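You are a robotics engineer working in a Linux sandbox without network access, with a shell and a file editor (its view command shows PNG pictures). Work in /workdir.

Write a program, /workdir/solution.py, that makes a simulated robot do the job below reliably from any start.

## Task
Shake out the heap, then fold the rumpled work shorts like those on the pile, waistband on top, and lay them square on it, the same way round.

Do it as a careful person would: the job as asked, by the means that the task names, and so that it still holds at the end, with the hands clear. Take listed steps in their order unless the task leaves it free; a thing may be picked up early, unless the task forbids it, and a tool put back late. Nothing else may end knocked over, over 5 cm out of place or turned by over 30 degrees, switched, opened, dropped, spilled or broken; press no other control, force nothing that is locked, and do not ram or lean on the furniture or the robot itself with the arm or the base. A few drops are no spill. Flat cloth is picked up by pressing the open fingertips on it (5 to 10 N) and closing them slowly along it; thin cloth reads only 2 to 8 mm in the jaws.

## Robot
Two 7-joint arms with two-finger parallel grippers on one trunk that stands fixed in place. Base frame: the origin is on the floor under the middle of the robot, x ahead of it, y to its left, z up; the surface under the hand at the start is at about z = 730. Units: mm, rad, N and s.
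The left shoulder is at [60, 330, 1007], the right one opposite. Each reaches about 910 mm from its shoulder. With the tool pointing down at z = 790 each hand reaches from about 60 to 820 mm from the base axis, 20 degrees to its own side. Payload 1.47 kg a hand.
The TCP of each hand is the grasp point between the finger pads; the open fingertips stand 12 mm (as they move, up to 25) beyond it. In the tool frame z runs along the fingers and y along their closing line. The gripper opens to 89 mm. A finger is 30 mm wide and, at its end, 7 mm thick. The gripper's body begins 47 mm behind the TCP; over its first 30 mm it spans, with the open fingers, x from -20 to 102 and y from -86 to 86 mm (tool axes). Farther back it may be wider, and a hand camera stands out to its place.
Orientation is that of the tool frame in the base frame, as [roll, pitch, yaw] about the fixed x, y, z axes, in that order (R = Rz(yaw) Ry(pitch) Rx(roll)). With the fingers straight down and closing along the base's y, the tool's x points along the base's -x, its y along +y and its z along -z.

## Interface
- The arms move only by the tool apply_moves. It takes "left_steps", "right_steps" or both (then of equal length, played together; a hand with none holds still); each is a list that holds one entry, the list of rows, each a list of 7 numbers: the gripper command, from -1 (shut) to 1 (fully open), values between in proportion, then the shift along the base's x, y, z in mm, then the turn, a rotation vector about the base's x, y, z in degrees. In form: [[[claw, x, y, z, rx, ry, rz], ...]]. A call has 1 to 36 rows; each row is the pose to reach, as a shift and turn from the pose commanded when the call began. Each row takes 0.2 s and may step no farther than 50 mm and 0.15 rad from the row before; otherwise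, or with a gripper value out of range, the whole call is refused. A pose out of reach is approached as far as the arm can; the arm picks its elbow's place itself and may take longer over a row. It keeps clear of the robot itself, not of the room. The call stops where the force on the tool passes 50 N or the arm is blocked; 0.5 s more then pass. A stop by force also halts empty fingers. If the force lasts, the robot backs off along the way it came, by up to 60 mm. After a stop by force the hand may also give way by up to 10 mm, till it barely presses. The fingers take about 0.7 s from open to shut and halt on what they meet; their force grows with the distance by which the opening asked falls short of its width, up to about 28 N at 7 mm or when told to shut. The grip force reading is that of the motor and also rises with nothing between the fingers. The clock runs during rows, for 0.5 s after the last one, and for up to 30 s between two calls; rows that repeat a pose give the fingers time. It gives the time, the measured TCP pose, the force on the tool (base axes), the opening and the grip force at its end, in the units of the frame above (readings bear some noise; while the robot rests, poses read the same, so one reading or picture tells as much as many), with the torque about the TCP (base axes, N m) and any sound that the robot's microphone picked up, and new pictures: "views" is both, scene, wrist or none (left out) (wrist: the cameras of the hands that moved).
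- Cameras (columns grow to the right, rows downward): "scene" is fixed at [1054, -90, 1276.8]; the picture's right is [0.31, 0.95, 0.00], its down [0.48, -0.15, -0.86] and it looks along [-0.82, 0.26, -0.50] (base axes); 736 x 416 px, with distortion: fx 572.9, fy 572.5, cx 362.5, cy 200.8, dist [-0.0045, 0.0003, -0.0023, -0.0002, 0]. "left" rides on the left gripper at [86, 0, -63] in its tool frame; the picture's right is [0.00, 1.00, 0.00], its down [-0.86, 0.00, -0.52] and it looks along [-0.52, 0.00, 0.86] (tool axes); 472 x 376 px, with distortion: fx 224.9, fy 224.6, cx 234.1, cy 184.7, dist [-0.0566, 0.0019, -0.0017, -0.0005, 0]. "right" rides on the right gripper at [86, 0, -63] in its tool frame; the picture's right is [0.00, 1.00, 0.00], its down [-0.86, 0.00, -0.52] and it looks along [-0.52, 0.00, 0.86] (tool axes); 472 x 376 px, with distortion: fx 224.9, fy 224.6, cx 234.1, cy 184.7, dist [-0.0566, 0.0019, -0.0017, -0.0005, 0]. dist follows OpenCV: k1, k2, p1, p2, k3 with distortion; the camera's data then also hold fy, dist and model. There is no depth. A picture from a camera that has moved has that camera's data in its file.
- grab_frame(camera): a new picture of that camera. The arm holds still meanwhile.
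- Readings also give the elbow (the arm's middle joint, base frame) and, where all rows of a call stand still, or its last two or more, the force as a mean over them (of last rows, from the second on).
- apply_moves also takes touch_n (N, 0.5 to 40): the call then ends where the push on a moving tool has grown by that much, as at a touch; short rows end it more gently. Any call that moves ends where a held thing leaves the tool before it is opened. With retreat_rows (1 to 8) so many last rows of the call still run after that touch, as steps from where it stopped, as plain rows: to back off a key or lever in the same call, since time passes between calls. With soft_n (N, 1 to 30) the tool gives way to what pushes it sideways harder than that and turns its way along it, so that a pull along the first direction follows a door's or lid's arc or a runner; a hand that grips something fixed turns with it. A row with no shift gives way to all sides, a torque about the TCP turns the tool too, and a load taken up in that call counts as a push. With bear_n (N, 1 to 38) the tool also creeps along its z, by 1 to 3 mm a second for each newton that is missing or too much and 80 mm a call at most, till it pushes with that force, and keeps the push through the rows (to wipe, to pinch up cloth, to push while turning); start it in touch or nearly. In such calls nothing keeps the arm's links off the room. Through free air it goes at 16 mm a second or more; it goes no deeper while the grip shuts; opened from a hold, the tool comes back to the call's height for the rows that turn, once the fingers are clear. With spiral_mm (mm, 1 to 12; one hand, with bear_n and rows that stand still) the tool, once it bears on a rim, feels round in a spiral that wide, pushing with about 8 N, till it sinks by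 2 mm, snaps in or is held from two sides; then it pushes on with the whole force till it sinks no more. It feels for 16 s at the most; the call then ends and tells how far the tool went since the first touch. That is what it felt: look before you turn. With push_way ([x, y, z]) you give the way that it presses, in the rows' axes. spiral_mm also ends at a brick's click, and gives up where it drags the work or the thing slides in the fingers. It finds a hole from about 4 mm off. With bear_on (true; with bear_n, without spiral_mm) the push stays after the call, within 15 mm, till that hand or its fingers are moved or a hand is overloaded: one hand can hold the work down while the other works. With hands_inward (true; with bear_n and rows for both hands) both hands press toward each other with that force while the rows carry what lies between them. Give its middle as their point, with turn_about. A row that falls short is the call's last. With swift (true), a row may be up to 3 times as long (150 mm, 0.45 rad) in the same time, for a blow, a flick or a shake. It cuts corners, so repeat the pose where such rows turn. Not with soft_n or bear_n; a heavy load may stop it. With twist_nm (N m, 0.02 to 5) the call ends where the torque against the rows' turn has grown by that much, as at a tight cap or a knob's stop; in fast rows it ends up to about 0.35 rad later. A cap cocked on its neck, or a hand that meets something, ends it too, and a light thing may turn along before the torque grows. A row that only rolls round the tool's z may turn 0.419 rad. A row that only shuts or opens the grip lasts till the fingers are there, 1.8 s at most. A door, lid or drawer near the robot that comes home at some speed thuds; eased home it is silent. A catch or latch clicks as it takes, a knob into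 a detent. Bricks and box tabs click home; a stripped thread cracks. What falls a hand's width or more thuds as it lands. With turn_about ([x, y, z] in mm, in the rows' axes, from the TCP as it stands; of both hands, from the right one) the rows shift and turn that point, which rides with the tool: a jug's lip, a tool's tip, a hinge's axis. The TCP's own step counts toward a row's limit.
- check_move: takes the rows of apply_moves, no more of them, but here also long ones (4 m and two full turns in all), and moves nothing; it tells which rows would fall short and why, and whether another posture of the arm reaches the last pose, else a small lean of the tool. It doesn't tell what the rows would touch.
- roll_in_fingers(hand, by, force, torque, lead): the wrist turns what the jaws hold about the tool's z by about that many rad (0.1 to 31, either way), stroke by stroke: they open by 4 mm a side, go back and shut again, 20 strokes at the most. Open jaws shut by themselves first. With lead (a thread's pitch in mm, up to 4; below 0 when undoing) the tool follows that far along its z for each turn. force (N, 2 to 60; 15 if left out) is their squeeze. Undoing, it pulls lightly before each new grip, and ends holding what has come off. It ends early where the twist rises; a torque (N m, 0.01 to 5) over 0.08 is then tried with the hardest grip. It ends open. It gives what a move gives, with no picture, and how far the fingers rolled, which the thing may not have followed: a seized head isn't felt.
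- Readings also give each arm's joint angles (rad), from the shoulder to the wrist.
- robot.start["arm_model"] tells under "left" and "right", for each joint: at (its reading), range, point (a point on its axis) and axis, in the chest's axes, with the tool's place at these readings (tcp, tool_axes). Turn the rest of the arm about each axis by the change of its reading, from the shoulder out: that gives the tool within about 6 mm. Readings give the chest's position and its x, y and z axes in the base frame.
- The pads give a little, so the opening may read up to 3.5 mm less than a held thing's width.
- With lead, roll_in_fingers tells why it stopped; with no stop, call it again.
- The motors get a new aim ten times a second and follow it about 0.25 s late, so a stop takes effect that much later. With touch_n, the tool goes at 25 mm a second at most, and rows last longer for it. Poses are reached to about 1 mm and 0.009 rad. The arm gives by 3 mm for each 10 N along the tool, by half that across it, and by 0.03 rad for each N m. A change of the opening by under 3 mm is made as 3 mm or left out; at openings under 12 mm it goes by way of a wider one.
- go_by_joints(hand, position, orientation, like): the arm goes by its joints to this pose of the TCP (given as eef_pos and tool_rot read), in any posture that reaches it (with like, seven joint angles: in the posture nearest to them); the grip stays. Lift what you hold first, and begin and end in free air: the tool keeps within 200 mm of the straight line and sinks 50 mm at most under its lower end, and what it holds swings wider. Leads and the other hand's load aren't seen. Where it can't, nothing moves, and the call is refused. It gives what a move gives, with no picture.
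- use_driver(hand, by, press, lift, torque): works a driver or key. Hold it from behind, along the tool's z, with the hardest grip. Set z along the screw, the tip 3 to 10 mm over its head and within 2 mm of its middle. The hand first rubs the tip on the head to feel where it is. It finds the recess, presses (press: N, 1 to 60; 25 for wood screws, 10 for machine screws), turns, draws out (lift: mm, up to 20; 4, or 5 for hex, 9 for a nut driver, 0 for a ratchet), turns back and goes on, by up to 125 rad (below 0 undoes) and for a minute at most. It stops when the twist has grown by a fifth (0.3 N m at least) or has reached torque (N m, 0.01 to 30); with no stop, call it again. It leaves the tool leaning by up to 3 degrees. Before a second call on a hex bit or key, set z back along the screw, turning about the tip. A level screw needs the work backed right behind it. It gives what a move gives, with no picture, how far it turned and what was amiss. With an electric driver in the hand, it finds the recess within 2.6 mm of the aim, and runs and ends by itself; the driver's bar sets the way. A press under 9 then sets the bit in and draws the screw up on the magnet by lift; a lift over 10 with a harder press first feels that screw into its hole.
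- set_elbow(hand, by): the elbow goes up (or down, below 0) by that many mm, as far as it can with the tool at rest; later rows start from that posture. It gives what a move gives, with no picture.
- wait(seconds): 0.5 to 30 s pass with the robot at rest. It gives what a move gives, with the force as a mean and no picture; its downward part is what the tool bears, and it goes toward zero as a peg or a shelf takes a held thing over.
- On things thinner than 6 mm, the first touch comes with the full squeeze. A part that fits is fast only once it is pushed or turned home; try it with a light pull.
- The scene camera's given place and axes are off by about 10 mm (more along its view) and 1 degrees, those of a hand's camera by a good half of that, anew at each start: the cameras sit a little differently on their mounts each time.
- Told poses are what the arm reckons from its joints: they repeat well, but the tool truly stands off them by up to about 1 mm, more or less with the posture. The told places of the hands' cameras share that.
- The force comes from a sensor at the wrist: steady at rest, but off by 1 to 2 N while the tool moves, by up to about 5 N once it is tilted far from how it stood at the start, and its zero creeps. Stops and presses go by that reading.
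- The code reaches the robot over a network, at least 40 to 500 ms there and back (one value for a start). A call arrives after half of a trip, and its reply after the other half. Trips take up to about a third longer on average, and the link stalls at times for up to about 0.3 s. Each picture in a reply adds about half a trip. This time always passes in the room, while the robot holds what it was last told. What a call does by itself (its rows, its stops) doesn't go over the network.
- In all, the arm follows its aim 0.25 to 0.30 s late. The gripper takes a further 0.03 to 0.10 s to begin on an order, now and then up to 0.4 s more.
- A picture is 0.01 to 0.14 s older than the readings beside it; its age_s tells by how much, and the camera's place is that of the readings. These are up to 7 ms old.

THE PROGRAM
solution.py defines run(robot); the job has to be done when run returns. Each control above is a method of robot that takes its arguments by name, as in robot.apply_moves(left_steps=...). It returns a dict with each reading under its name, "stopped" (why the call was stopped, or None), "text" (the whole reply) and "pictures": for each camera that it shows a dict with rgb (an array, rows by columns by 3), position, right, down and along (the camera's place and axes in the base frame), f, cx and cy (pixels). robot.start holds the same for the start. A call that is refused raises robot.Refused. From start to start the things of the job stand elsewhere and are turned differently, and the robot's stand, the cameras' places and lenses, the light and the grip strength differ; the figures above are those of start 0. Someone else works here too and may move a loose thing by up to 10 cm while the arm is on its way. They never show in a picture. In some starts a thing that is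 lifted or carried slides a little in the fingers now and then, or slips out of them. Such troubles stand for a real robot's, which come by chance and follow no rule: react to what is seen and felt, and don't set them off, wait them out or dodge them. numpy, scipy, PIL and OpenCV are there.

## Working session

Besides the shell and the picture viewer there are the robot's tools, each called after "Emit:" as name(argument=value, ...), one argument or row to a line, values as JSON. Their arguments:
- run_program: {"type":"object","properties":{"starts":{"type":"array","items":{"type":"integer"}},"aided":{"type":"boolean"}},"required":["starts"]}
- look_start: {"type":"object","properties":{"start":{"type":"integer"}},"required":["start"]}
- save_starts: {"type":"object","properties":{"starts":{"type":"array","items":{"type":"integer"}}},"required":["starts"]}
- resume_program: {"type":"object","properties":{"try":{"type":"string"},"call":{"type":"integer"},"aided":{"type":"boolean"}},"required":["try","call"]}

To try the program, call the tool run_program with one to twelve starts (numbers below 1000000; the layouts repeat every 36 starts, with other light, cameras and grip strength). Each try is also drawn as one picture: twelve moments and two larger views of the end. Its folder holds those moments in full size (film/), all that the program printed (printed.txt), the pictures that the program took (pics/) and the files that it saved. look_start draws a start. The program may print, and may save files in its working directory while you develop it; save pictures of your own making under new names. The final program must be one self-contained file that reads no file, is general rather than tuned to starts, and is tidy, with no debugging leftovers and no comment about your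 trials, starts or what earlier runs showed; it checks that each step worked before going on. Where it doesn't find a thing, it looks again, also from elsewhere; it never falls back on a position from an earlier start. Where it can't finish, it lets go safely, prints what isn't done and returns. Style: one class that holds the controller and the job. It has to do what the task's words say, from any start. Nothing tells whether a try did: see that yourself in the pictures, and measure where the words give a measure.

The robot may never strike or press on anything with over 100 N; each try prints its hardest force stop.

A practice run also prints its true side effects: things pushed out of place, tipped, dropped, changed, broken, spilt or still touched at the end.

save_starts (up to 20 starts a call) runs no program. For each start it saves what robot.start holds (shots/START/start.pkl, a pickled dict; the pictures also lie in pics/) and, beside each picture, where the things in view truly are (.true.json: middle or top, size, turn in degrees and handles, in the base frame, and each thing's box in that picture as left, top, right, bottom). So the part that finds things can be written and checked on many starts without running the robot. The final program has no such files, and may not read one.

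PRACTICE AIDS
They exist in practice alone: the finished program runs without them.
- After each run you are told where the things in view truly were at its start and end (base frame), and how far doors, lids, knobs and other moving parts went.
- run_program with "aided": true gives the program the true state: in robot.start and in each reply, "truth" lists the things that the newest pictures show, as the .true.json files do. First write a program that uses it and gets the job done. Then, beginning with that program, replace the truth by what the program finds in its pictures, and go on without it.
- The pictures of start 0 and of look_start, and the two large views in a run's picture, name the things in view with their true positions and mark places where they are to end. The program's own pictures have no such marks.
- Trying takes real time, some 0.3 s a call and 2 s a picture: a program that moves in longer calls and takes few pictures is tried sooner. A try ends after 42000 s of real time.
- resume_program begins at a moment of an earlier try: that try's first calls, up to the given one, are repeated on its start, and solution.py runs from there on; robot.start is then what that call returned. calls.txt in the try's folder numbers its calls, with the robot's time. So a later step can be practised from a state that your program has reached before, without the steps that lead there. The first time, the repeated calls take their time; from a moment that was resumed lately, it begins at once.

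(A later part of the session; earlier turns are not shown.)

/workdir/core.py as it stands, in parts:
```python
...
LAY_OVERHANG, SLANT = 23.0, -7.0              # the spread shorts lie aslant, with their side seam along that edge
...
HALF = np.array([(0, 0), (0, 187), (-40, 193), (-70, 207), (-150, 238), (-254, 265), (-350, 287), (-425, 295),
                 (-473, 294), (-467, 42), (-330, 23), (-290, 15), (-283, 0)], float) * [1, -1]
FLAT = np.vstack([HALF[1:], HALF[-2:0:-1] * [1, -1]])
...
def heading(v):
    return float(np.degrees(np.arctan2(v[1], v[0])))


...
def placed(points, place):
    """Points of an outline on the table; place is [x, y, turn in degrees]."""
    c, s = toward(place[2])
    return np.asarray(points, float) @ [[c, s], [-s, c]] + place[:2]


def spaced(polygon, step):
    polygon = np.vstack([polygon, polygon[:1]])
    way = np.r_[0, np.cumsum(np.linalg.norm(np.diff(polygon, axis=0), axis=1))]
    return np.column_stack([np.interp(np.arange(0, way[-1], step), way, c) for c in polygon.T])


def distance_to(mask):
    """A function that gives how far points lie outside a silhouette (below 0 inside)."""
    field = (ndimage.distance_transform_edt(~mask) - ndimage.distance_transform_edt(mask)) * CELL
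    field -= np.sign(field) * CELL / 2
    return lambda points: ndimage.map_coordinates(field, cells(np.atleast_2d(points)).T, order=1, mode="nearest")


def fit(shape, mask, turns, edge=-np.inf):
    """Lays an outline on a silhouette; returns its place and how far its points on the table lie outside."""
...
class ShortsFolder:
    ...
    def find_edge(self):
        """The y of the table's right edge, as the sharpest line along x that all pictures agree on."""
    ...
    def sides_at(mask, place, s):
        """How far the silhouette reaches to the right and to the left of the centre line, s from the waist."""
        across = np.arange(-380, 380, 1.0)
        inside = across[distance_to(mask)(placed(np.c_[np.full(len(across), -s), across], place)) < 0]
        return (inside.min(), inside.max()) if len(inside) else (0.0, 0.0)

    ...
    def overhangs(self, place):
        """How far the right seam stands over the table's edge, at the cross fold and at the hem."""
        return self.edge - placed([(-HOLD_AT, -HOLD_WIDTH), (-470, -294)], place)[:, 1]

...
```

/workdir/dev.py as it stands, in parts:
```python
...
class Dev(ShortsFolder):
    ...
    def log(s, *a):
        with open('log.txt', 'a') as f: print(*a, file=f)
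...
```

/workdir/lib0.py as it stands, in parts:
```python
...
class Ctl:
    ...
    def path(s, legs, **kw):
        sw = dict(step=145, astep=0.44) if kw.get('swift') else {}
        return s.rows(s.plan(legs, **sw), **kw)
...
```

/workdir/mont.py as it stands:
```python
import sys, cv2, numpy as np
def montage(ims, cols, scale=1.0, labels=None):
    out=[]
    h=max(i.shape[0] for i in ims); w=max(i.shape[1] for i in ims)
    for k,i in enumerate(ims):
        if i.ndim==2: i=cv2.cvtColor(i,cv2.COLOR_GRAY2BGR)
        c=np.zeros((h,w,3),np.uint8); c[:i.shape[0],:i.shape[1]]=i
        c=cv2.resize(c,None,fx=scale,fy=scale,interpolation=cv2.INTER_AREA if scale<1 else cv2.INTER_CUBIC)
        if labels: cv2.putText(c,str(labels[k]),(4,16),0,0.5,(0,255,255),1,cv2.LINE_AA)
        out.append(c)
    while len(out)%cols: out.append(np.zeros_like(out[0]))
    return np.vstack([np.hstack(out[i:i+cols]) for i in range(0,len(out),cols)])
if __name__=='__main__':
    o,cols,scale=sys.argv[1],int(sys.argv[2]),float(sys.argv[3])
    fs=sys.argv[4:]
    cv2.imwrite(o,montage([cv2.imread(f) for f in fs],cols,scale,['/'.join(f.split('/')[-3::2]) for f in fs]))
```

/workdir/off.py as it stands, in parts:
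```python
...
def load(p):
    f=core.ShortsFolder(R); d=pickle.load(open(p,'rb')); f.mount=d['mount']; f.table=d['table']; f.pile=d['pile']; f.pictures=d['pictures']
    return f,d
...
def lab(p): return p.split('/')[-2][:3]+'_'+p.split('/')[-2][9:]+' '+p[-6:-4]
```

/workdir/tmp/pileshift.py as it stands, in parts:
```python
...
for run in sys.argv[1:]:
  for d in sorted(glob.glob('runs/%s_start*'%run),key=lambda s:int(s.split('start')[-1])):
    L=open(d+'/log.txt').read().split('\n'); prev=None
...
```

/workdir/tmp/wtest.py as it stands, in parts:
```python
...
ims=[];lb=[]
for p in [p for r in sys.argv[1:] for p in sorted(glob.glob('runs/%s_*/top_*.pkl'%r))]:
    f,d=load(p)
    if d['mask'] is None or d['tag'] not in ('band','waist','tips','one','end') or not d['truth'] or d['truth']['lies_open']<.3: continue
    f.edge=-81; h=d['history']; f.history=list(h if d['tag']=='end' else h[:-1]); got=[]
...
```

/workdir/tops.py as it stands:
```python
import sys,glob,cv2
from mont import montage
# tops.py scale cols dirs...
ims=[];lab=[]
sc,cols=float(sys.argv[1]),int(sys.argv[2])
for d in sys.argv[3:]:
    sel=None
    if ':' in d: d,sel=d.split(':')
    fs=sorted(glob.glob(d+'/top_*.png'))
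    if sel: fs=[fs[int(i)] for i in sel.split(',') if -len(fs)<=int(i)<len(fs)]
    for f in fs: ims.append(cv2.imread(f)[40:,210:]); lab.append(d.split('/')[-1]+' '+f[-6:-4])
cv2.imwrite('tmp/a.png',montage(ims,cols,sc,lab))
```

View /workdir/tmp/a.png

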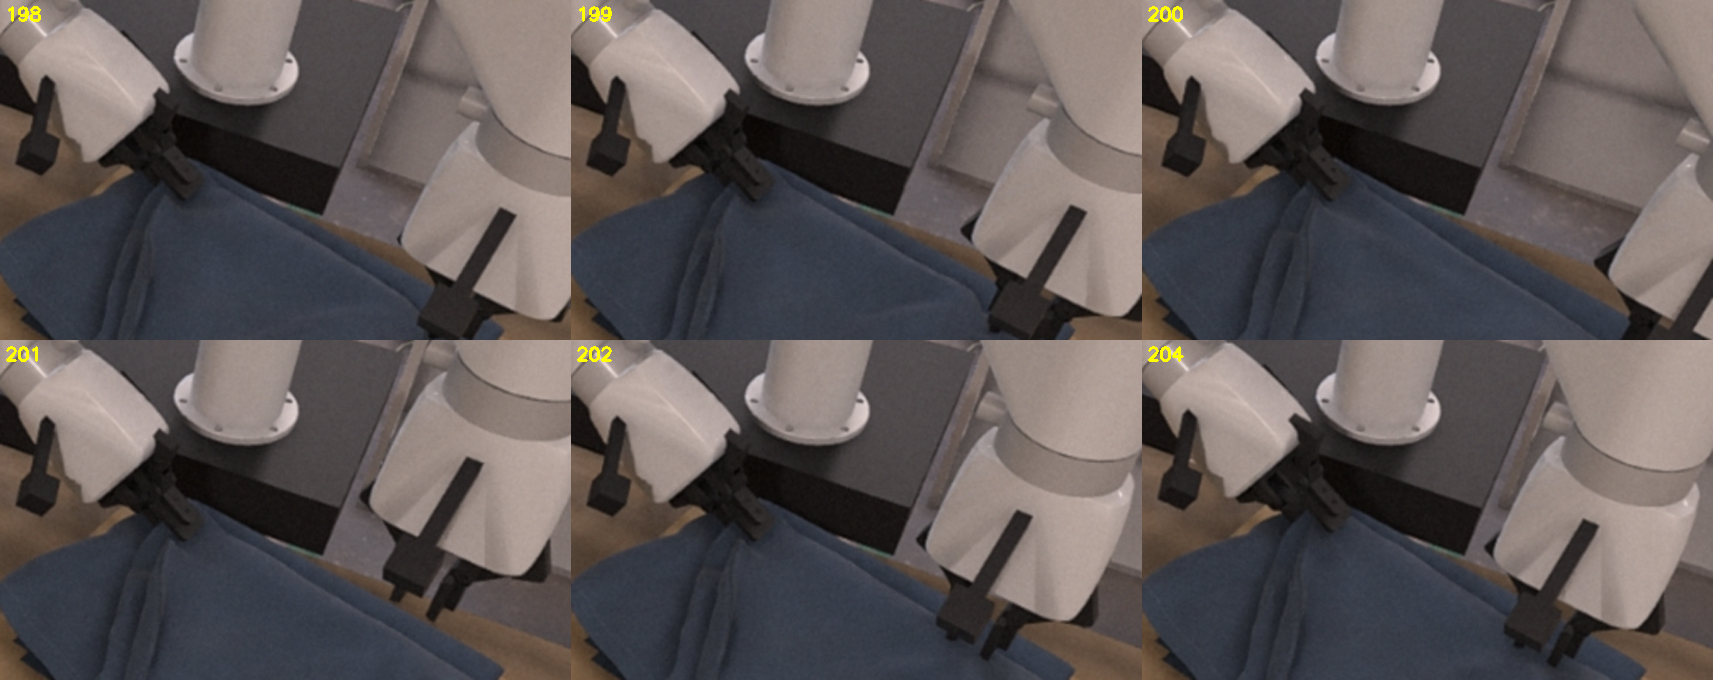

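```bash
cd /workdir && awk '/== flat fit/{n++} n>=2' runs/031_start111/log.txt | grep -v "^   true" | cut -c1-230 | head -75; python tops.py 0.55 6 runs/031_start111 runs/031_start101
```

```text
== flat fit [741.0, 132.5, -9.1] [14.  7.] [ 3.3 11.9 43.2] True ([[365, 418, 760], [232, 9, 743], [697, -47, 735], [754, 303, 755], [722, 135, 731]], 766.0, 0.86)
== fold [[666, 344, 755, -29, 0, 0, -1], [351, 418, 758, 58, 16, 25, -1]]
#147 apply  t418.8 r15 l[676, 363, 855] F[0.1, -0.1, -0.1] w41.9/0 e256 q[-0.7, 0.5, -0.9] r[335, 430, 858] F[0.4, -0.3, -1.5] w41.6/0 e-72 q[0.2, -0.5, 0.5]
#148 apply  t421.0 r24 l[676, 363, 767] F[0.1, 0.6, 0.3] w41.9/0 e247 q[-0.7, 0.6, -0.9] r[334, 430, 770] F[0.3, -0.2, -0.3] w41.6/0 e-59 q[0.2, -0.5, 0.5]
#149 apply {'bear_n': 7.0} t422.7 r32 l[677, 363, 757] F[-1.4, 0.3, 4.1] w42.4/1 e249 q[-0.7, 0.6, -0.9] r[337, 435, 762] F[-0.3, -1.0, 3.1] w41.9/0 e-57 q[0.2, -0.5, 0.5]
#150 apply {'bear_n': 7.0} t424.9 r49 l[668, 346, 758] F[-0.1, 1.6, 6.9] w2.9/11 e240 q[-0.7, 0.6, -0.9] r[355, 427, 762] F[-1.5, -0.5, 6.3] w6.4/9 e-61 q[0.2, -0.5, 0.5]
#151 apply  t426.4 r35 l[666, 344, 778] F[0.1, 0.4, -0.5] w2.9/11 e241 q[-0.7, 0.6, -0.9] r[357, 425, 780] F[-0.1, -0.3, -0.8] w4.5/28 e-64 q[0.2, -0.5, 0.5]
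#152 apply  t432.4 r151 l[618, 50, 881] F[-0.5, 0.7, -0.8] w2.9/11 e288 q[0.5, -0.4, 0.7] r[352, 71, 904] F[-0.2, -0.2, -0.2] w4.0/28 e-253 q[0.1, -0.0, 1.8]
#153 apply  t434.5 r51 l[605, -24, 811] F[0.0, 0.3, -0.7] w2.9/12 e244 q[0.5, -0.4, 0.9] r[338, -18, 822] F[0.4, 0.2, -0.5] w4.0/28 e-276 q[0.1, 0.0, 2.1]
#154 apply {'touch_n': 2.5} t439.2 r145 r[290, -8, 821] F[0.6, -0.3, -0.6] w4.0/28 e-278 q[0.1, -0.0, 2.3]
#155 apply  t440.7 r46 l[602, -48, 763] F[-1.1, 1.0, 2.0] w3.2/11 e225 q[0.4, -0.4, 1.0] r[285, -29, 773] F[0.1, 0.1, 3.5] w4.0/28 e-245 q[0.1, -0.2, 2.5]
#156 apply  t445.1 r115 r[244, -46, 831] F[0.1, 0.0, -0.4] w40.0/0 e-298 q[0.1, -0.1, 2.5]
#157 apply  t448.7 r74 l[593, -104, 822] F[-0.2, 0.7, -0.9] w39.7/0 e193 q[0.4, -0.4, 1.0]
== saved tips waist halved call 157 [484.0, 45.0, 739.0] [546.0, 700.0, 766.0] [548. 701.  -4.]
#158 apply  t450.0 r3 l[593, -104, 876] F[-0.3, -0.5, -0.1] w39.7/0 e200 q[0.4, -0.3, 1.0] r[244, -47, 882] F[0.1, -0.8, -0.7] w40.0/0 e-323 q[0.1, 0.0, 2.4]
#159 apply  t453.2 r7 r[480, -260, 1050] F[0.5, -0.4, -1.1] w88.8/0 e-364 q[-0.5, -0.1, 0.3]
#160 go_by {'hand': 'right'} t454.9 r5 r[480, -260, 1050] F[-0.2, -0.5, -0.6] w88.8/0 e-331 q[-0.0, -0.0, 0.2]
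#161 apply  t457.7 r8 l[562, 172, 1135] F[-0.2, 0.2, -0.2] w88.3/0 e311 q[0.4, 0.0, 0.3]
#162 apply  t460.1 r6 l[344, 172, 1148] F[-0.2, 0.3, 0.0] w88.3/0 e310 q[0.3, 0.3, 0.2]
== half fit [746.4 123.4 -12.8] [ 3.8 10.1 19.5] True ([[250, -44, 754], [223, -10, 741], [697, -48, 733], [697, -31, 747], [720, 132, 740]], 772.0, 0.45)
#163 apply  t464.4 r11 l[490, 739, 1085] F[-0.2, 0.5, -0.5] w88.3/0 e393 q[-0.6, 0.5, -1.1]
#164 apply  t466.2 r6 l[580, 650, 1102] F[-0.2, 0.0, 0.0] w88.3/0 e370 q[-0.6, 0.1, -0.6]
#165 apply  t471.4 r13 l[575, 914, 794] F[-0.2, 0.0, -0.1] w88.3/0 e471 q[-0.8, 0.5, 0.6]
#166 apply {'touch_n': 5} t474.1 r7 l[575, 914, 748] F[-0.5, 0.6, 2.6] w88.8/1 e479 q[-0.7, 0.5, 0.6]
#167 apply  t478.5 r23 l[562, 616, 743] F[-0.3, -2.4, 4.2] w88.8/1 e362 q[-0.6, 0.6, 0.5]
#168 apply  t479.9 r4 l[562, 619, 872] F[-0.2, 0.1, -0.3] w88.3/0 e354 q[-0.7, 0.4, 0.6]
#169 apply  t483.7 r9 l[454, 454, 1085] F[-0.3, 0.1, 0.2] w88.3/0 e390 q[-0.5, -0.2, -0.1]
#170 apply  t485.6 r6 l[543, 365, 1102] F[0.0, -0.2, 0.0] w88.3/0 e339 q[-0.3, -0.2, 0.1]
#171 apply  t489.1 r8 l[727, 372, 789] F[-0.2, 0.2, -0.5] w88.3/0 e313 q[-0.3, 0.3, -0.4]
#172 apply {'touch_n': 5} t491.8 r7 l[727, 372, 743] F[0.0, 0.5, 1.7] w88.8/0 e313 q[-0.3, 0.3, -0.4]
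#173 apply  t493.9 r8 l[652, 380, 743] F[-2.3, 0.6, 3.8] w89.3/1 e309 q[-0.3, 0.3, -0.5]
#174 apply  t495.3 r4 l[653, 379, 871] F[-0.5, 0.1, -0.7] w88.3/0 e312 q[-0.3, 0.2, -0.4]
#175 apply  t498.0 r8 l[393, 468, 1085] F[-0.3, -0.1, 0.2] w88.3/0 e361 q[-0.4, -0.2, -0.2]
#176 apply  t499.9 r5 l[483, 380, 1103] F[0.0, 0.4, 0.1] w88.3/0 e341 q[-0.1, -0.2, 0.0]
== saved tips waist halved call 176 [484.0, 45.0, 739.0] [452.0, 428.0, 766.0] [454. 429. -12.]
#177 apply  t502.4 r6 l[482, 380, 1102] F[0.2, 0.2, 0.0] w88.3/0 e342 q[-0.2, -0.0, -0.1] r[480, -260, 1050] F[-0.1, -0.2, -0.5] w88.8/0 e-331 q[-0.0, -0.0, 0.2]
#178 apply  t503.4 r3 r[480, -260, 1050] F[0.1, -0.1, -0.5] w88.8/0 e-331 q[-0.0, -0.0, 0.2]
#179 apply  t505.6 r7 l[561, 171, 1134] F[-0.6, -0.1, 0.2] w88.3/0 e325 q[0.0, -0.0, 0.3]
#180 apply  t508.6 r8 l[344, 171, 1149] F[-0.3, 0.3, 0.0] w88.3/0 e373 q[0.1, 0.1, 0.4]
== half fit [743.3 126.  -11.9] [ 4.4  9.4 16.8] True ([[250, -44, 754], [223, -10, 741], [697, -48, 733], [697, -31, 747], [720, 132, 740]], 772.0, 0.45)
#181 apply  t511.7 r8 l[395, 467, 1085] F[0.0, 0.3, 0.1] w88.3/0 e386 q[-0.5, -0.3, -0.2]
#182 apply  t513.6 r5 l[486, 378, 1102] F[-0.3, 0.1, 0.1] w88.3/0 e353 q[-0.3, -0.3, 0.1]
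#183 apply  t515.5 r4 l[478, 478, 1095] F[-0.5, -0.7, -0.2] w88.3/0 e351 q[-0.5, -0.1, -0.3] r[480, -260, 1050] F[-0.5, -0.6, -0.7] w88.8/0 e-331 q[-0.0, -0.0, 0.2]
#184 go_by {'hand': 'left'} t517.0 r4 l[480, 480, 1100] F[-0.1, -0.2, 0.0] w88.3/0 e339 q[-0.1, -0.0, -0.3]
== sides (np.float64(-259.0), np.float64(-6.0)) overhangs [  7. -12.]
== take [[495, 146, 759, -12, 0, 0, -1]]
#185 apply  t520.1 r9 l[500, 167, 859] F[-0.2, -0.3, 0.2] w45.6/0 e309 q[0.3, -0.1, 0.2]
#186 apply  t521.7 r14 l[500, 168, 770] F[0.1, -0.1, 0.2] w45.6/0 e309 q[0.3, -0.2, 0.3]
#187 apply {'bear_n': np.float64(8.2)} t523.6 r34 l[500, 168, 758] F[-0.7, 0.3, 4.0] w45.6/1 e307 q[0.3, -0.2, 0.3]
#188 apply {'bear_n': np.float64(8.2)} t525.8 r53 l[498, 146, 760] F[-0.7, 3.1, 8.9] w7.2/10 e299 q[0.3, -0.2, 0.4]
#189 apply  t526.7 r24 l[494, 146, 780] F[0.1, 0.0, -0.2] w5.6/6 e302 q[0.3, -0.2, 0.3]
#190 apply  t528.6 r36 l[488, 126, 761] F[-0.2, 1.4, 3.3] w5.6/6 e294 q[0.3, -0.2, 0.4]
#191 apply  t533.4 r119 r[437, -121, 725] F[0.0, 0.4, -0.8] w88.8/0 e-284 q[-0.3, 1.8, -1.5]
#192 apply {'touch_n': 8} t535.7 r56 r[443, -91, 725] F[0.1, 0.0, -1.1] w88.8/0 e-273 q[-0.2, 1.9, -1.5]
#193 apply  t538.5 r71 r[439, -109, 737] F[0.4, 0.0, -0.3] w0.0/22 e-282 q[-0.3, 1.9, -1.5]
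#194 apply  t540.2 r43 l[485, 110, 761] F[0.3, 1.6, 2.4] w5.6/6 e289 q[0.3, -0.2, 0.4] r[436, -126, 737] F[0.3, -0.2, -0.7] w0.0/22 e-289 q[-0.3, 1.8, -1.5]
#195 apply  t543.4 r68 r[436, -126, 726] F[0.1, 0.4, -0.3] w88.8/0 e-285 q[-0.3, 1.8, -1.5]
#196 apply {'touch_n': 8} t545.8 r62 r[444, -91, 725] F[0.1, 0.0, -1.0] w88.8/0 e-272 q[-0.2, 1.9, -1.5]
#197 apply  t548.7 r70 r[439, -109, 737] F[0.0, -0.2, -0.6] w0.0/22 e-281 q[-0.3, 1.9, -1.5]
#198 apply  t550.3 r45 l[481, 95, 761] F[0.4, 2.0, 3.4] w5.6/5 e284 q[0.3, -0.2, 0.5] r[435, -126, 737] F[0.4, -0.4, -0.5] w0.0/22 e-289 q[-0.3, 1.8, -1.5]
#199 apply  t553.0 r84 r[436, -125, 726] F[0.2, 0.0, -0.5] w88.3/0 e-289 q[-0.3, 1.8, -1.6]
#200 apply {'touch_n': 8} t555.5 r71 r[443, -91, 725] F[0.0, -0.2, -0.6] w88.3/0 e-271 q[-0.2, 1.9, -1.5]
#201 apply  t558.3 r79 r[439, -109, 737] F[0.2, 0.1, -0.7] w0.0/22 e-282 q[-0.3, 1.9, -1.5]
#202 apply  t560.0 r38 l[478, 79, 762] F[0.6, 1.9, 3.2] w5.6/5 e278 q[0.3, -0.2, 0.5] r[436, -126, 737] F[0.2, -0.2, -0.8] w0.0/21 e-288 q[-0.3, 1.8, -1.5]
#203 apply  t563.3 r67 r[436, -125, 725] F[-0.1, 0.1, -0.4] w88.8/0 e-289 q[-0.3, 1.8, -1.6]
#204 apply {'touch_n': 8} t565.7 r48 r[443, -91, 725] F[-0.1, -0.1, -0.8] w88.8/0 e-272 q[-0.2, 1.9, -1.5]
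#205 apply  t568.6 r64 r[439, -110, 737] F[-0.3, -0.1, -0.7] w0.0/22 e-282 q[-0.3, 1.9, -1.5]
#206 apply  t570.2 r37 l[475, 64, 762] F[0.5, 2.2, 3.6] w5.6/6 e272 q[0.3, -0.2, 0.5] r[436, -126, 737] F[0.2, 0.1, -0.3] w0.0/23 e-289 q[-0.3, 1.8, -1.5]
#207 apply  t572.8 r59 r[436, -125, 725] F[-0.1, 0.0, -0.5] w88.3/0 e-289 q[-0.3, 1.8, -1.6]
#208 apply  t575.2 r65 l[474, 64, 760] F[0.4, 1.4, 1.4] w44.5/0 e272 q[0.3, -0.2, 0.5] r[436, -125, 725] F[0.2, 0.0, -0.3] w44.5/0 e-289 q[-0.3, 1.8, -1.6]
#209 apply  t579.1 r48 l[474, 64, 927] F[-0.2, 0.2, -0.1] w44.5/0 e294 q[0.4, -0.1, 0.4] r[423, -184, 932] F[-0.6, -0.9, -0.2] w44.5/0 e-339 q[-0.1, -0.0, 0.6]
== took None 44.5 44.5
== saved waist halved take call 209 [476.0, 21.0, 742.0] [452.0, 428.0, 766.0] [454. 428. -12.]
#210 apply  t580.5 r3 l[474, 64, 926] F[-0.1, 0.1, 0.0] w44.5/0 e294 q[0.4, -0.1, 0.4] r[423, -184, 931] F[-0.3, -0.8, -0.1] w44.5/0 e-339 q[-0.1, -0.0, 0.6]
#211 apply  t582.1 r4 r[480, -260, 1050] F[0.0, -0.1, -0.3] w88.8/0 e-341 q[-0.2, -0.0, 0.2]
```

View /workdir/tmp/a.png

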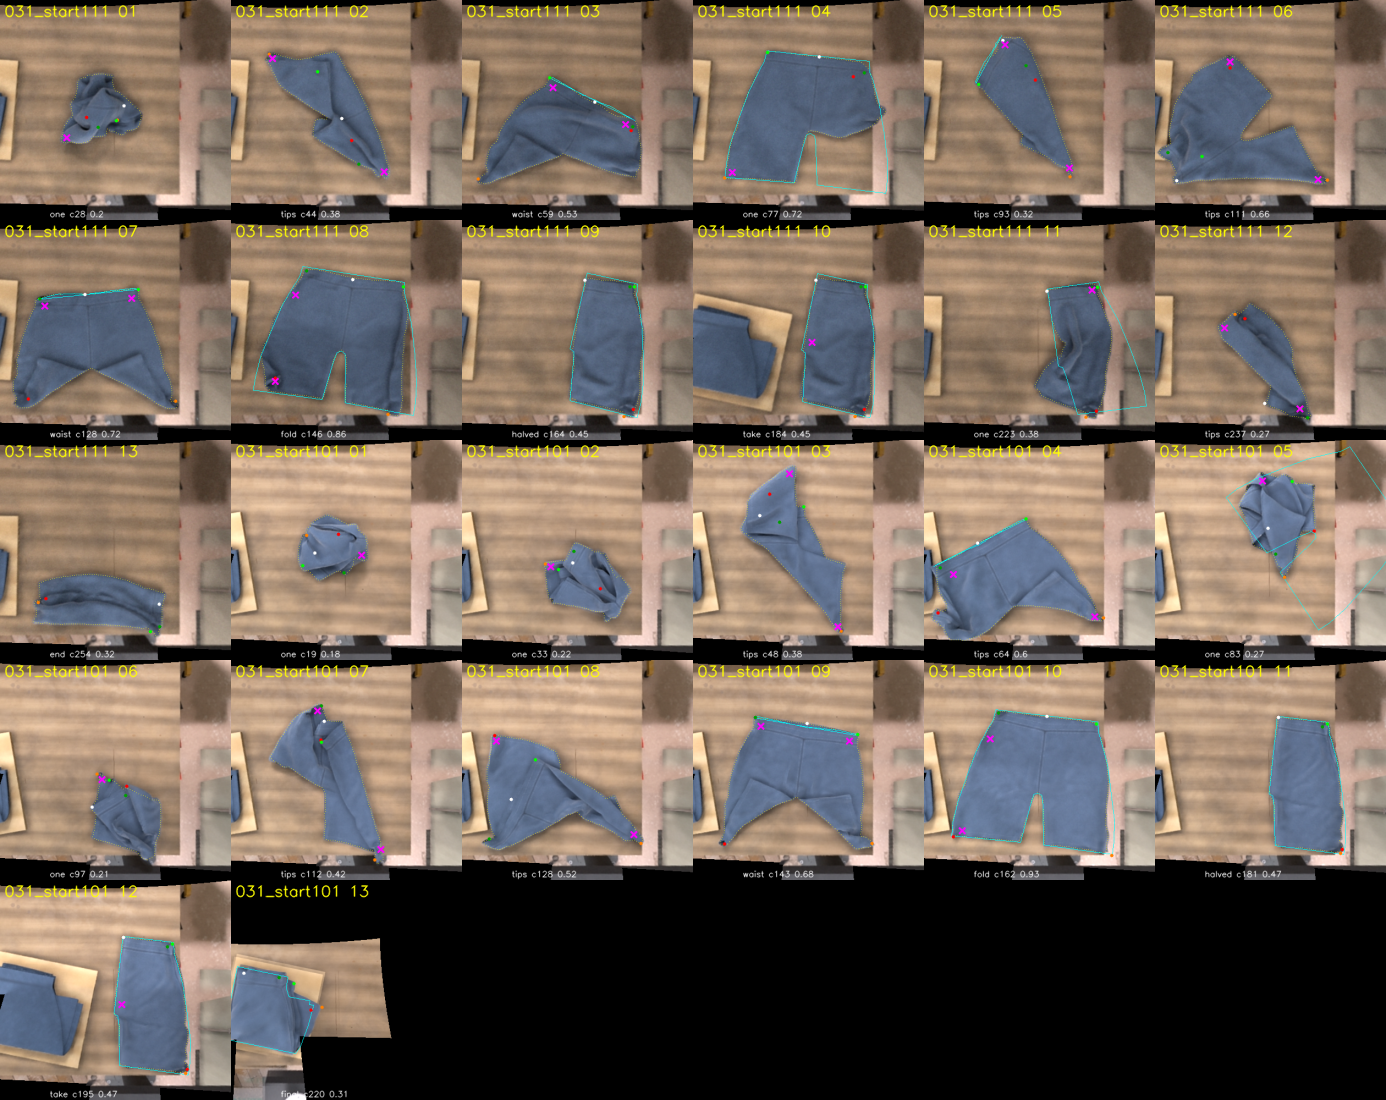

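```bash
cd /workdir && cat off.py && cat > tmp/flat3.py <<'E'
import sys; sys.path.insert(0,'/workdir')
from off import *
import re
for r in sys.argv[1:]:
  for d in sorted(glob.glob('runs/%s_start*'%r),key=lambda s:int(s.split('start')[-1])):
    fin=re.findall(r'== final beyond (\[[^\]]*\]) creases ([\d.]+)',open(d+'/log.txt').read()); k=0
    ps=sorted(glob.glob(d+'/top_*.pkl'))
    tags=[pickle.load(open(p,'rb'))['tag'] for p in ps]
    for i,p in enumerate(ps):
        f,t=load(p)
        if t['mask'] is None or not t['history'] or t['history'][-1] not in('waist','band','missed') and t['tag']!='fold' and (len(t['history'])<2 or t['history'][-2] not in ('waist','band')): continue
        if t['truth']['lies_open']<0.8: continue
        mask=t['mask']; f.edge=f.find_edge()
        place,m=fit(FLAT,mask,[SLANT],f.edge)
        if abs(place[2]-SLANT)>8 or np.percentile(abs(m),90)>25: continue
        dist=distance_to(mask)
        seam=placed(spaced(HALF[1:9],20)[:23],place); seam[:,1]=np.maximum(seam[:,1],f.edge+2)
        gap=dist(seam)
        corner=dist(placed([(-473,294),(-473,-200),(0,187),(0,-187),(-467,42),(-467,-42)],place))
        rr,ll=f.sides_at(mask,place,150)
        res=''
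        if t['tag']=='fold':
            nxt=tags[i+1:]
            j=nxt.index('fold') if 'fold' in nxt else len(nxt)
            if 'final' in nxt[:j] and k<len(fin): res=fin[k]; k+=1
            else: res=' '.join(nxt[:4])
        print(lab(p),t['tag'].ljust(5),'o%.2f'%t['truth']['lies_open'],'p90 %.0f max %.0f'%(np.percentile(abs(m),90),abs(m).max()),'w%.0f'%(ll-rr),'seam %.0f %.0f'%(np.percentile(gap,75),gap.max()),'corn',corner.round().astype(int).tolist(),f.overhangs(place).round(),res)
E
python tmp/flat3.py 028 029 030 031 2>&1 | cut -c1-200
```

```text
import sys,pickle,numpy as np,cv2,glob
sys.path.insert(0,'/workdir')
import core
from core import *
from mont import montage
st=pickle.load(open('/workdir/shots/0/start.pkl','rb'))
class R: start=st
def load(p):
    f=core.ShortsFolder(R); d=pickle.load(open(p,'rb')); f.mount=d['mount']; f.table=d['table']; f.pile=d['pile']; f.pictures=d['pictures']
    return f,d
def px(p): return tuple(int(round(v)) for v in (np.array(GRID.shape[:2])-1-cells(p))[::-1])
def lab(p): return p.split('/')[-2][:3]+'_'+p.split('/')[-2][9:]+' '+p[-6:-4]
028_47 04 fold  o0.95 p90 9 max 27 w474 seam 4 22 corn [-3, 3, 9, 3, 2, -6] [-42. -44.] ('[2. 8. 7. 9.]', '0.024')
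028_48 06 fold  o0.94 p90 12 max 21 w480 seam 18 20 corn [5, 4, 8, 6, 5, 8] [-47. -43.] ('[22.  6. 13. -5.]', '0.022')
028_49 07 end   o0.91 p90 24 max 47 w448 seam 26 47 corn [0, -6, 6, 47, 5, 12] [13.  9.] 
028_58 06 fold  o0.93 p90 7 max 11 w474 seam 4 6 corn [2, 1, 6, 6, 5, 6] [11.  9.] ('[-5. -7. 15. 14.]', '0.063')
028_67 05 fold  o0.94 p90 4 max 9 w474 seam -0 5 corn [4, 2, 4, 5, 7, -4] [19. 24.] ('[ 7. 26. 17.  1.]', '0.025')
028_71 04 fold  o0.94 p90 4 max 11 w472 seam 1 7 corn [5, 3, 8, 7, 1, -1] [19. 23.] ('[11.  2. -3. -9.]', '0.014')
029_41 06 fold  o0.93 p90 5 max 9 w474 seam 3 9 corn [5, 3, 4, 3, 1, 2] [-45. -45.] one end
029_43 06 tips  o0.83 p90 7 max 37 w431 seam 49 52 corn [5, -4, 1, 9, 4, 7] [20. 20.] 
029_43 08 fold  o0.92 p90 9 max 16 w472 seam 10 16 corn [4, 5, 7, 7, 4, 11] [-35. -33.] ('[ 1. -1.  8.  6.]', '0.027')
029_44 04 fold  o0.94 p90 4 max 9 w472 seam 1 5 corn [3, 3, 10, 5, 3, -5] [20. 23.] ('[-2. -7.  6.  7.]', '0.013')
029_45 04 fold  o0.94 p90 16 max 32 w468 seam 24 32 corn [5, 4, 4, 5, -2, 1] [-27. -25.] ('[ 1.  5. 15. 13.]', '0.013')
029_49 04 fold  o0.94 p90 9 max 14 w471 seam 10 13 corn [10, 4, 9, 7, 8, -3] [-39. -39.] ('[ 7. 22. 20. -8.]', '0.012')
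029_50 06 fold  o0.93 p90 6 max 11 w478 seam 0 9 corn [14, 4, 13, 9, 6, 5] [16. 22.] ('[11. -6. 12. 10.]', '0.013')
029_56 04 fold  o0.96 p90 6 max 15 w473 seam 4 9 corn [-3, 4, 10, 4, -2, -2] [-45. -45.] ('[ 8. 23. 12. 22.]', '0.01')
029_57 04 fold  o0.93 p90 7 max 17 w470 seam 2 17 corn [3, 3, 12, 17, 6, -5] [26. 30.] ('[25. 27. -3. -9.]', '0.019')
029_61 04 fold  o0.95 p90 7 max 22 w478 seam 12 22 corn [5, 4, 5, 2, -1, 3] [-38. -40.] ('[ 6. -6. 15. 24.]', '0.014')
029_65 04 fold  o0.94 p90 12 max 29 w474 seam 25 28 corn [1, 4, 8, 10, 0, -2] [-35. -30.] ('[22.  7. 14. 21.]', '0.013')
029_70 08 fold  o0.94 p90 3 max 13 w471 seam 2 13 corn [4, 3, 8, 13, 3, 5] [17. 22.] ('[ 7. -1.  9. -3.]', '0.01')
030_41 04 fold  o0.94 p90 9 max 15 w476 seam 11 15 corn [4, 3, 6, 6, 4, -5] [-50. -47.] ('[ 7. 23. 13. -2.]', '0.013')
030_44 08 end   o0.88 p90 23 max 54 w432 seam 43 54 corn [4, -18, 8, 54, 1, -4] [14. 11.] 
030_45 06 fold  o0.94 p90 7 max 19 w473 seam 1 14 corn [10, 4, 21, 14, 3, 0] [ 9. 10.] ('[ 4.  3. 17. 18.]', '0.02')
030_49 06 fold  o0.94 p90 5 max 12 w476 seam 3 12 corn [6, 5, 13, 12, 12, 2] [-52. -51.] ('[ 6. -2. 20.  5.]', '0.014')
030_56 04 fold  o0.96 p90 6 max 11 w481 seam -0 2 corn [-2, 4, 8, 2, 1, -5] [-47. -53.] ('[-2.  6. 20. 19.]', '0.015')
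030_57 04 fold  o0.94 p90 5 max 10 w472 seam 0 9 corn [6, 2, 11, 9, 5, -4] [21. 27.] ('[11. 28. 13. -5.]', '0.01')
030_65 07 tips  o0.90 p90 13 max 31 w478 seam 9 17 corn [26, 10, 34, 7, 4, 4] [-15.  -7.] 
030_80 06 tips  o0.88 p90 21 max 47 w435 seam 36 47 corn [23, -11, 5, 47, 4, -2] [18. 15.] 
030_80 08 fold  o0.94 p90 5 max 17 w483 seam -2 -1 corn [8, 3, 9, -1, 8, 1] [-0. -1.] ('[ 1.  5. 18. 15.]', '0.015')
030_85 04 fold  o0.93 p90 13 max 26 w475 seam 17 24 corn [7, 4, 8, 4, 8, -2] [-36. -35.] ('[13.  7. 12. 15.]', '0.032')
030_92 04 fold  o0.96 p90 4 max 6 w474 seam -1 2 corn [-1, 2, 5, 2, -1, 0] [10.  3.] ('[ 7. 16. 19.  3.]', '0.026')
030_93 06 fold  o0.92 p90 7 max 10 w473 seam 7 10 corn [2, 4, 8, 7, 1, 8] [-46. -42.] ('[-0.  2. 15.  9.]', '0.015')
031_100 05 fold  o0.96 p90 5 max 14 w477 seam 3 10 corn [-2, 5, 9, 3, -1, -2] [-48. -49.] ('[4. 4. 4. 7.]', '0.011')
031_101 10 fold  o0.93 p90 3 max 8 w474 seam -1 8 corn [2, 6, 6, 8, 8, 3] [19. 21.] ('[ 1. 21.  7. -3.]', '0.016')
031_102 10 fold  o0.93 p90 14 max 24 w477 seam 17 23 corn [10, 6, 13, 9, 5, 5] [-51. -53.] ('[-2. 26. 12. -1.]', '0.018')
031_103 04 fold  o0.93 p90 5 max 8 w471 seam -2 5 corn [-1, 5, 7, 5, 6, 0] [29. 35.] ('[ 7. -1.  1. -1.]', '0.014')
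031_104 09 fold  o0.93 p90 17 max 27 w473 seam 25 27 corn [15, 2, 13, 15, 4, 5] [-44. -39.] ('[ 6. 33.  4. -5.]', '0.01')
031_105 04 fold  o0.93 p90 21 max 34 w467 seam 26 33 corn [2, 4, 11, 9, 4, -2] [-24. -21.] ('[ 2. 10. -1. -7.]', '0.02')
031_106 04 fold  o0.95 p90 5 max 9 w472 seam -2 3 corn [1, 4, 4, 2, -1, 1] [19. 18.] ('[-0. 17. -4.  2.]', '0.012')
031_107 06 fold  o0.94 p90 4 max 6 w472 seam 2 6 corn [6, 7, 4, 6, 4, 1] [18. 21.] ('[19. 25. -2.  0.]', '0.011')
031_109 04 fold  o0.93 p90 3 max 9 w468 seam 1 3 corn [4, 4, 5, 3, 9, -1] [25. 28.] ('[ 6. 27. 15. -8.]', '0.036')
031_109 12 fold  o0.92 p90 7 max 9 w475 seam -3 6 corn [-3, 7, 10, 6, 8, 4] [23. 23.] ('[-2. 16. 15. -8.]', '0.029')
031_110 10 tips  o0.88 p90 4 max 14 w442 seam 15 17 corn [7, 1, 16, 14, 1, 3] [32. 34.] 
031_110 12 tips  o0.88 p90 5 max 19 w444 seam 16 19 corn [4, 2, 21, 17, 2, 3] [29. 32.] 
031_110 14 one   o0.82 p90 8 max 32 w433 seam 42 49 corn [6, -1, 21, 17, 3, 9] [29. 33.] 
031_111 08 fold  o0.86 p90 12 max 43 w460 seam 31 33 corn [46, 1, 13, 7, 3, 4] [13.  6.] halved take one tips
```

```bash
cd /workdir && cat > tmp/predict.py <<'E'
import sys,glob,re,ast,numpy as np
sys.path.insert(0,'/workdir')
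from core import placed,heading
rows=[]
for run in sys.argv[1:]:
  for d in sorted(glob.glob('runs/%s_start*'%run),key=lambda s:int(s.split('start')[-1])):
    L=open(d+'/log.txt').read().split('\n')
    for i,l in enumerate(L):
        if not l.startswith('== took') or 'None' in l: continue
        fin=[x for x in L[i:i+60] if x.startswith('== final')]
        if not fin: continue
        j=max(k for k in range(i) if L[k].startswith('== sides'))
        tr=[x for x in L[j-12:i] if x.startswith('   true')]
        T=np.array(ast.literal_eval(tr[-1][8:])[0],float)
        T0=np.array(ast.literal_eval(re.search(r'\(\[\[.*',[x for x in L[:j] if x.startswith('== half fit')][-1]).group(0))[0],float)
        hf=[float(x) for x in re.search(r'half fit \[([^\]]*)\]',[x for x in L[:j] if x.startswith('== half fit')][-1]).group(1).split()]
        calls=[x for x in L[j:i] if x.startswith('#')]
        lp=[re.search(r' l(\[[^\]]*\])',x) for x in calls]; lp=np.array(ast.literal_eval([m for m in lp if m][-1].group(1)),float)
        rp=[re.search(r' r(\[[^\]]*\])',x) for x in calls]; rp=np.array(ast.literal_eval([m for m in rp if m][-1].group(1)),float)
        ang=heading(lp[:2]-rp[:2])-90
        loc=lambda P:placed(P[:,:2]-lp[:2],[0,0,-ang])
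        A=loc(T); 
        own=np.array(ast.literal_eval(re.search(r'own (\[\[.*\]\])',fin[0]).group(1)))
        cor=np.array(ast.literal_eval(re.search(r'corners (\[\[.*?\]\])',fin[0]).group(1)))
        neck=ast.literal_eval(re.search(r'neck (\[.*\])',fin[0]).group(1))
        print(d[5:].ljust(13),'fit %.1f line %.1f'%(hf[2],ang),'gap',round(np.linalg.norm(lp[:2]-rp[:2])),'n',len(calls),'| H',A[0].round(),int(T[0,2]-730),'h',A[1].round(),int(T[1,2]-730),'neck',A[4].round(),'| final H',own[0,:2],'h',own[1,:2],'neck',neck[:2],'NL',cor[3,:2],'NR',cor[0,:2], re.search(r'overhangs (.*)',L[j]).group(1))
E
python tmp/predict.py 029 030 031
```

```text
029_start43   fit -7.5 line -7.0 gap 230 n 13 | H [-198. -237.] 9 h [-213. -239.] -12 neck [238.  41.] | final H [  32 -113] h [  46 -147] neck [137, 144] NL [-131  150] NR [-126 -128] [15. 13.]
029_start44   fit -7.6 line -7.4 gap 240 n 9 | H [-213. -250.] -22 h [-199. -248.] 6 neck [245.  37.] | final H [  70 -131] h [  47 -111] neck [135, 150] NL [-136  149] NR [-123 -130] [23. 20.]
029_start45   fit -7.0 line -7.0 gap 239 n 9 | H [-198. -250.] -31 h [-190. -248.] 12 neck [242.  38.] | final H [  33 -143] h [  12 -123] neck [143, 156] NL [-128  151] NR [-120 -134] [25. 24.]
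029_start49   fit -9.6 line -9.3 gap 240 n 9 | H [-188. -231.] -39 h [-198. -270.] -43 neck [241. -17.] | final H [  20 -149] h [  11 -143] neck [151, 100] NL [-124  134] NR [-126 -150] [53. 43.]
029_start50   fit -2.9 line -2.4 gap 237 n 9 | H [-210. -221.] -40 h [-200. -241.] -30 neck [252.  11.] | final H [  59 -135] h [  30 -112] neck [146, 152] NL [-138  154] NR [-123 -123] [46. 61.]
029_start56   fit -13.5 line -13.3 gap 244 n 9 | H [-179. -251.] -29 h [-183. -278.] -61 neck [226.  12.] | final H [  29 -119] h [  31 -168] neck [128, 155] NL [-136  156] NR [-132 -144] [47. 22.]
029_start57   fit -13.3 line -12.6 gap 243 n 9 | H [-216. -274.] -21 h [-197. -261.] 10 neck [250.   5.] | final H [  37 -180] h [   3 -150] neck [118, 124] NL [-161   96] NR [-141 -160] [45. 21.]
029_start61   fit -7.3 line -6.7 gap 240 n 10 | H [-194. -247.] -21 h [-182. -237.] 24 neck [247.  31.] | final H [  25 -132] h [   8 -109] neck [150, 156] NL [-114  177] NR [-128 -118] [32. 30.]
029_start65   fit -11.7 line -11.4 gap 239 n 9 | H [-212. -267.] -17 h [-185. -258.] 20 neck [253.  -5.] | final H [   5 -143] h [ -21 -122] neck [148, 131] NL [-122  164] NR [-145  -98] [48. 30.]
029_start70   fit -6.0 line -5.3 gap 237 n 10 | H [-181. -254.] -62 h [-205. -228.] -62 neck [246.  11.] | final H [  21 -144] h [ 49 -81] neck [139, 151] NL [-136  143] NR [-135 -140] [57. 61.]
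030_start41   fit -13.5 line -14.0 gap 244 n 9 | H [-203. -280.] -9 h [-187. -263.] 14 neck [247.  24.] | final H [  44 -164] h [   8 -156] neck [136, 144] NL [-104  141] NR [-142 -130] [35.  9.]
030_start45   fit -8.3 line -9.1 gap 246 n 9 | H [-191. -251.] 21 h [-205. -261.] 7 neck [243.  50.] | final H [   0 -146] h [  24 -149] neck [139, 171] NL [-133  142] NR [-136 -124] [13.  7.]
030_start49   fit -7.1 line -8.2 gap 223 n 14 | H [-211. -242.] -16 h [-197. -190.] 30 neck [239.  38.] | final H [  49 -136] h [  2 -78] neck [146, 150] NL [-130  136] NR [-110 -132] [35. 34.]
030_start56   fit -10.7 line -11.6 gap 234 n 13 | H [-207. -257.] 7 h [-191. -231.] 20 neck [241.  49.] | final H [  38 -146] h [  21 -127] neck [141, 166] NL [-125  152] NR [-121 -130] [13. -2.]
030_start57   fit -12.4 line -13.4 gap 242 n 9 | H [-200. -272.] -28 h [-192. -272.] 9 neck [253.  18.] | final H [  17 -176] h [   2 -153] neck [141, 138] NL [-141  139] NR [-145 -137] [44. 23.]
030_start80   fit -9.7 line -10.6 gap 224 n 17 | H [-211. -245.] -1 h [-212. -227.] 23 neck [228.  69.] | final H [  51 -145] h [  14 -121] neck [135, 159] NL [-128  137] NR [-120 -124] [ -3. -14.]
030_start85   fit -7.3 line -8.0 gap 208 n 17 | H [-207. -225.] -36 h [-204. -215.] 18 neck [234.  57.] | final H [  33 -143] h [  -6 -116] neck [137, 152] NL [-134  149] NR [-116 -126] [21. 19.]
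030_start92   fit -10.0 line -10.6 gap 239 n 13 | H [-201. -267.] -10 h [-197. -247.] 18 neck [236.  51.] | final H [  27 -155] h [  10 -133] neck [155, 129] NL [-140  134] NR [-126 -140] [ 9. -3.]
030_start93   fit -6.3 line -7.5 gap 229 n 14 | H [-197. -231.] 13 h [-215. -244.] -9 neck [231.  56.] | final H [  28 -133] h [  52 -140] neck [132, 153] NL [-125  139] NR [-134 -108] [10. 12.]
031_start100  fit -9.3 line -9.3 gap 240 n 9 | H [-213. -263.] -15 h [-208. -254.] 14 neck [239.  40.] | final H [  51 -150] h [  36 -128] neck [133, 150] NL [-135  146] NR [-125 -125] [17.  9.]
031_start101  fit -6.4 line -6.5 gap 240 n 9 | H [-203. -252.] 6 h [-218. -254.] -51 neck [240.  33.] | final H [  32 -139] h [  51 -177] neck [116, 126] NL [-121  140] NR [-129 -113] [26. 29.]
031_start102  fit -10.0 line -10.1 gap 229 n 13 | H [-211. -224.] 16 h [-225. -251.] -16 neck [227.  50.] | final H [  33 -116] h [  64 -166] neck [127, 130] NL [-117  143] NR [-127 -135] [15.  4.]
031_start103  fit -6.7 line -6.5 gap 240 n 9 | H [-218. -244.] -42 h [-205. -252.] -5 neck [241.  25.] | final H [  66 -145] h [  47 -113] neck [125, 140] NL [-135  138] NR [-126 -123] [31. 33.]
031_start104  fit -7.7 line -7.7 gap 238 n 10 | H [-193. -268.] -5 h [-212. -239.] -33 neck [239.  28.] | final H [  -3 -157] h [  30 -174] neck [126, 143] NL [-118  146] NR [-142 -129] [32. 30.]
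031_start105  fit -7.9 line -7.8 gap 236 n 9 | H [-212. -255.] -36 h [-205. -261.] -7 neck [241.  22.] | final H [  62 -155] h [  41 -149] neck [136, 129] NL [-120  144] NR [-128 -129] [34. 31.]
031_start106  fit -7.8 line -7.7 gap 238 n 10 | H [-206. -250.] -40 h [-209. -251.] 13 neck [236.  35.] | final H [  54 -163] h [  47 -130] neck [128, 139] NL [-128  154] NR [-129 -130] [24. 21.]
031_start107  fit -6.9 line -7.3 gap 237 n 9 | H [-218. -251.] -43 h [-206. -269.] -4 neck [238.  32.] | final H [  50 -178] h [  29 -163] neck [132, 137] NL [-106  153] NR [-136 -112] [31. 32.]
031_start109  fit -6.3 line -6.3 gap 236 n 9 | H [-215. -246.] -43 h [-211. -255.] -13 neck [243.  25.] | final H [  39 -173] h [  19 -160] neck [153, 120] NL [-124  131] NR [-135 -132] [36. 40.]
031_start109  fit -7.0 line -7.2 gap 238 n 9 | H [-207. -250.] -9 h [-203. -246.] -36 neck [237.  36.] | final H [  33 -131] h [  38 -158] neck [126, 125] NL [-127  137] NR [-125 -116] [22. 23.]
```

```bash
cd /workdir && python - <<'E'
import cv2,glob,numpy as np
from mont import montage
fs=sorted(glob.glob('runs/031_start107/top_*.png'))[9:]+sorted(glob.glob('runs/031_start109/top_*.png'))[7:13]+sorted(glob.glob('runs/031_start102/top_*.png'))[4:10]+sorted(glob.glob('runs/031_start104/top_*.png'))[3:9]
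ims=[cv2.imread(f)[100:,200:] for f in fs]
cv2.imwrite('tmp/a.png',montage(ims,6,0.62,[f[14:17]+' '+f[-6:-4] for f in fs]))
E
tail -3 runs/031_start107/printed.txt runs/031_start109/printed.txt | cut -c1-300
```

```text
tail: option used in invalid context -- 3
```

View /workdir/tmp/a.png

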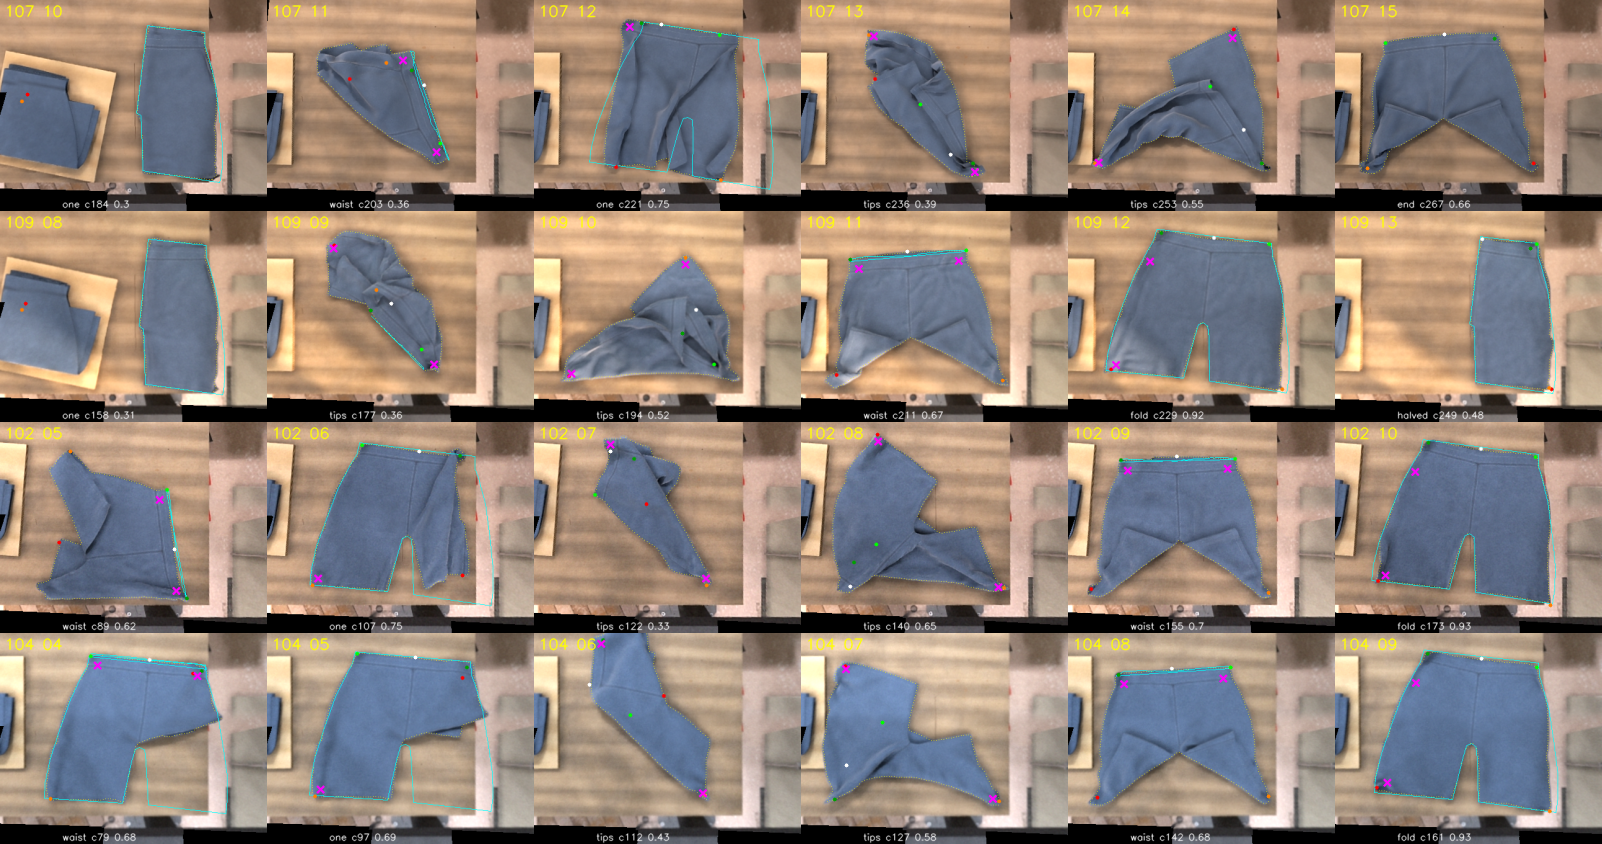

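```bash
cd /workdir && cat runs/031_start100/printed.txt | cut -c1-600; ls runs/031_start100/film runs/007_start* 2>/dev/null | head -40; grep -h "== end" runs/031_start100/log.txt | cut -c1-1500
```

```text
begun one tips band waist halved take | real 7586
runs/007_start0:
film.png
printed.txt
solution.py

runs/007_start1:
film.png
printed.txt
solution.py

runs/007_start2:
film.png
printed.txt
solution.py

runs/031_start100/film:
00_0s.png
01_55s.png
02_101s.png
03_175s.png
04_254s.png
05_278s.png
06_375s.png
07_389s.png
08_402s.png
09_409s.png
10_417s.png
11_491s.png
== end {'name': 'blue work shorts', 'centre': [553.0, 670.0, 783.0], 'corners': [[399.0, 749.0, 789.0], [496.0, 497.0, 797.0], [671.0, 530.0, 788.0], [647.0, 849.0, 779.0]], 'top_z': 804.0, 'own_corners': [[671.0, 530.0, 788.0], [649.0, 545.0, 775.0], [703.0, 697.0, 792.0], [705.0, 675.0, 782.0]], 'lies_open': 0.32, 'neck': [650.0, 840.0, 775.0]} {'name': 'folded blue work shorts', 'centre': [574.0, 654.0, 766.0], 'size': [317.0, 278.0, 16.0], 'yaw': -70.0, 'tilt': 0, 'foot_top_z': [758.0, 774.0]}
```

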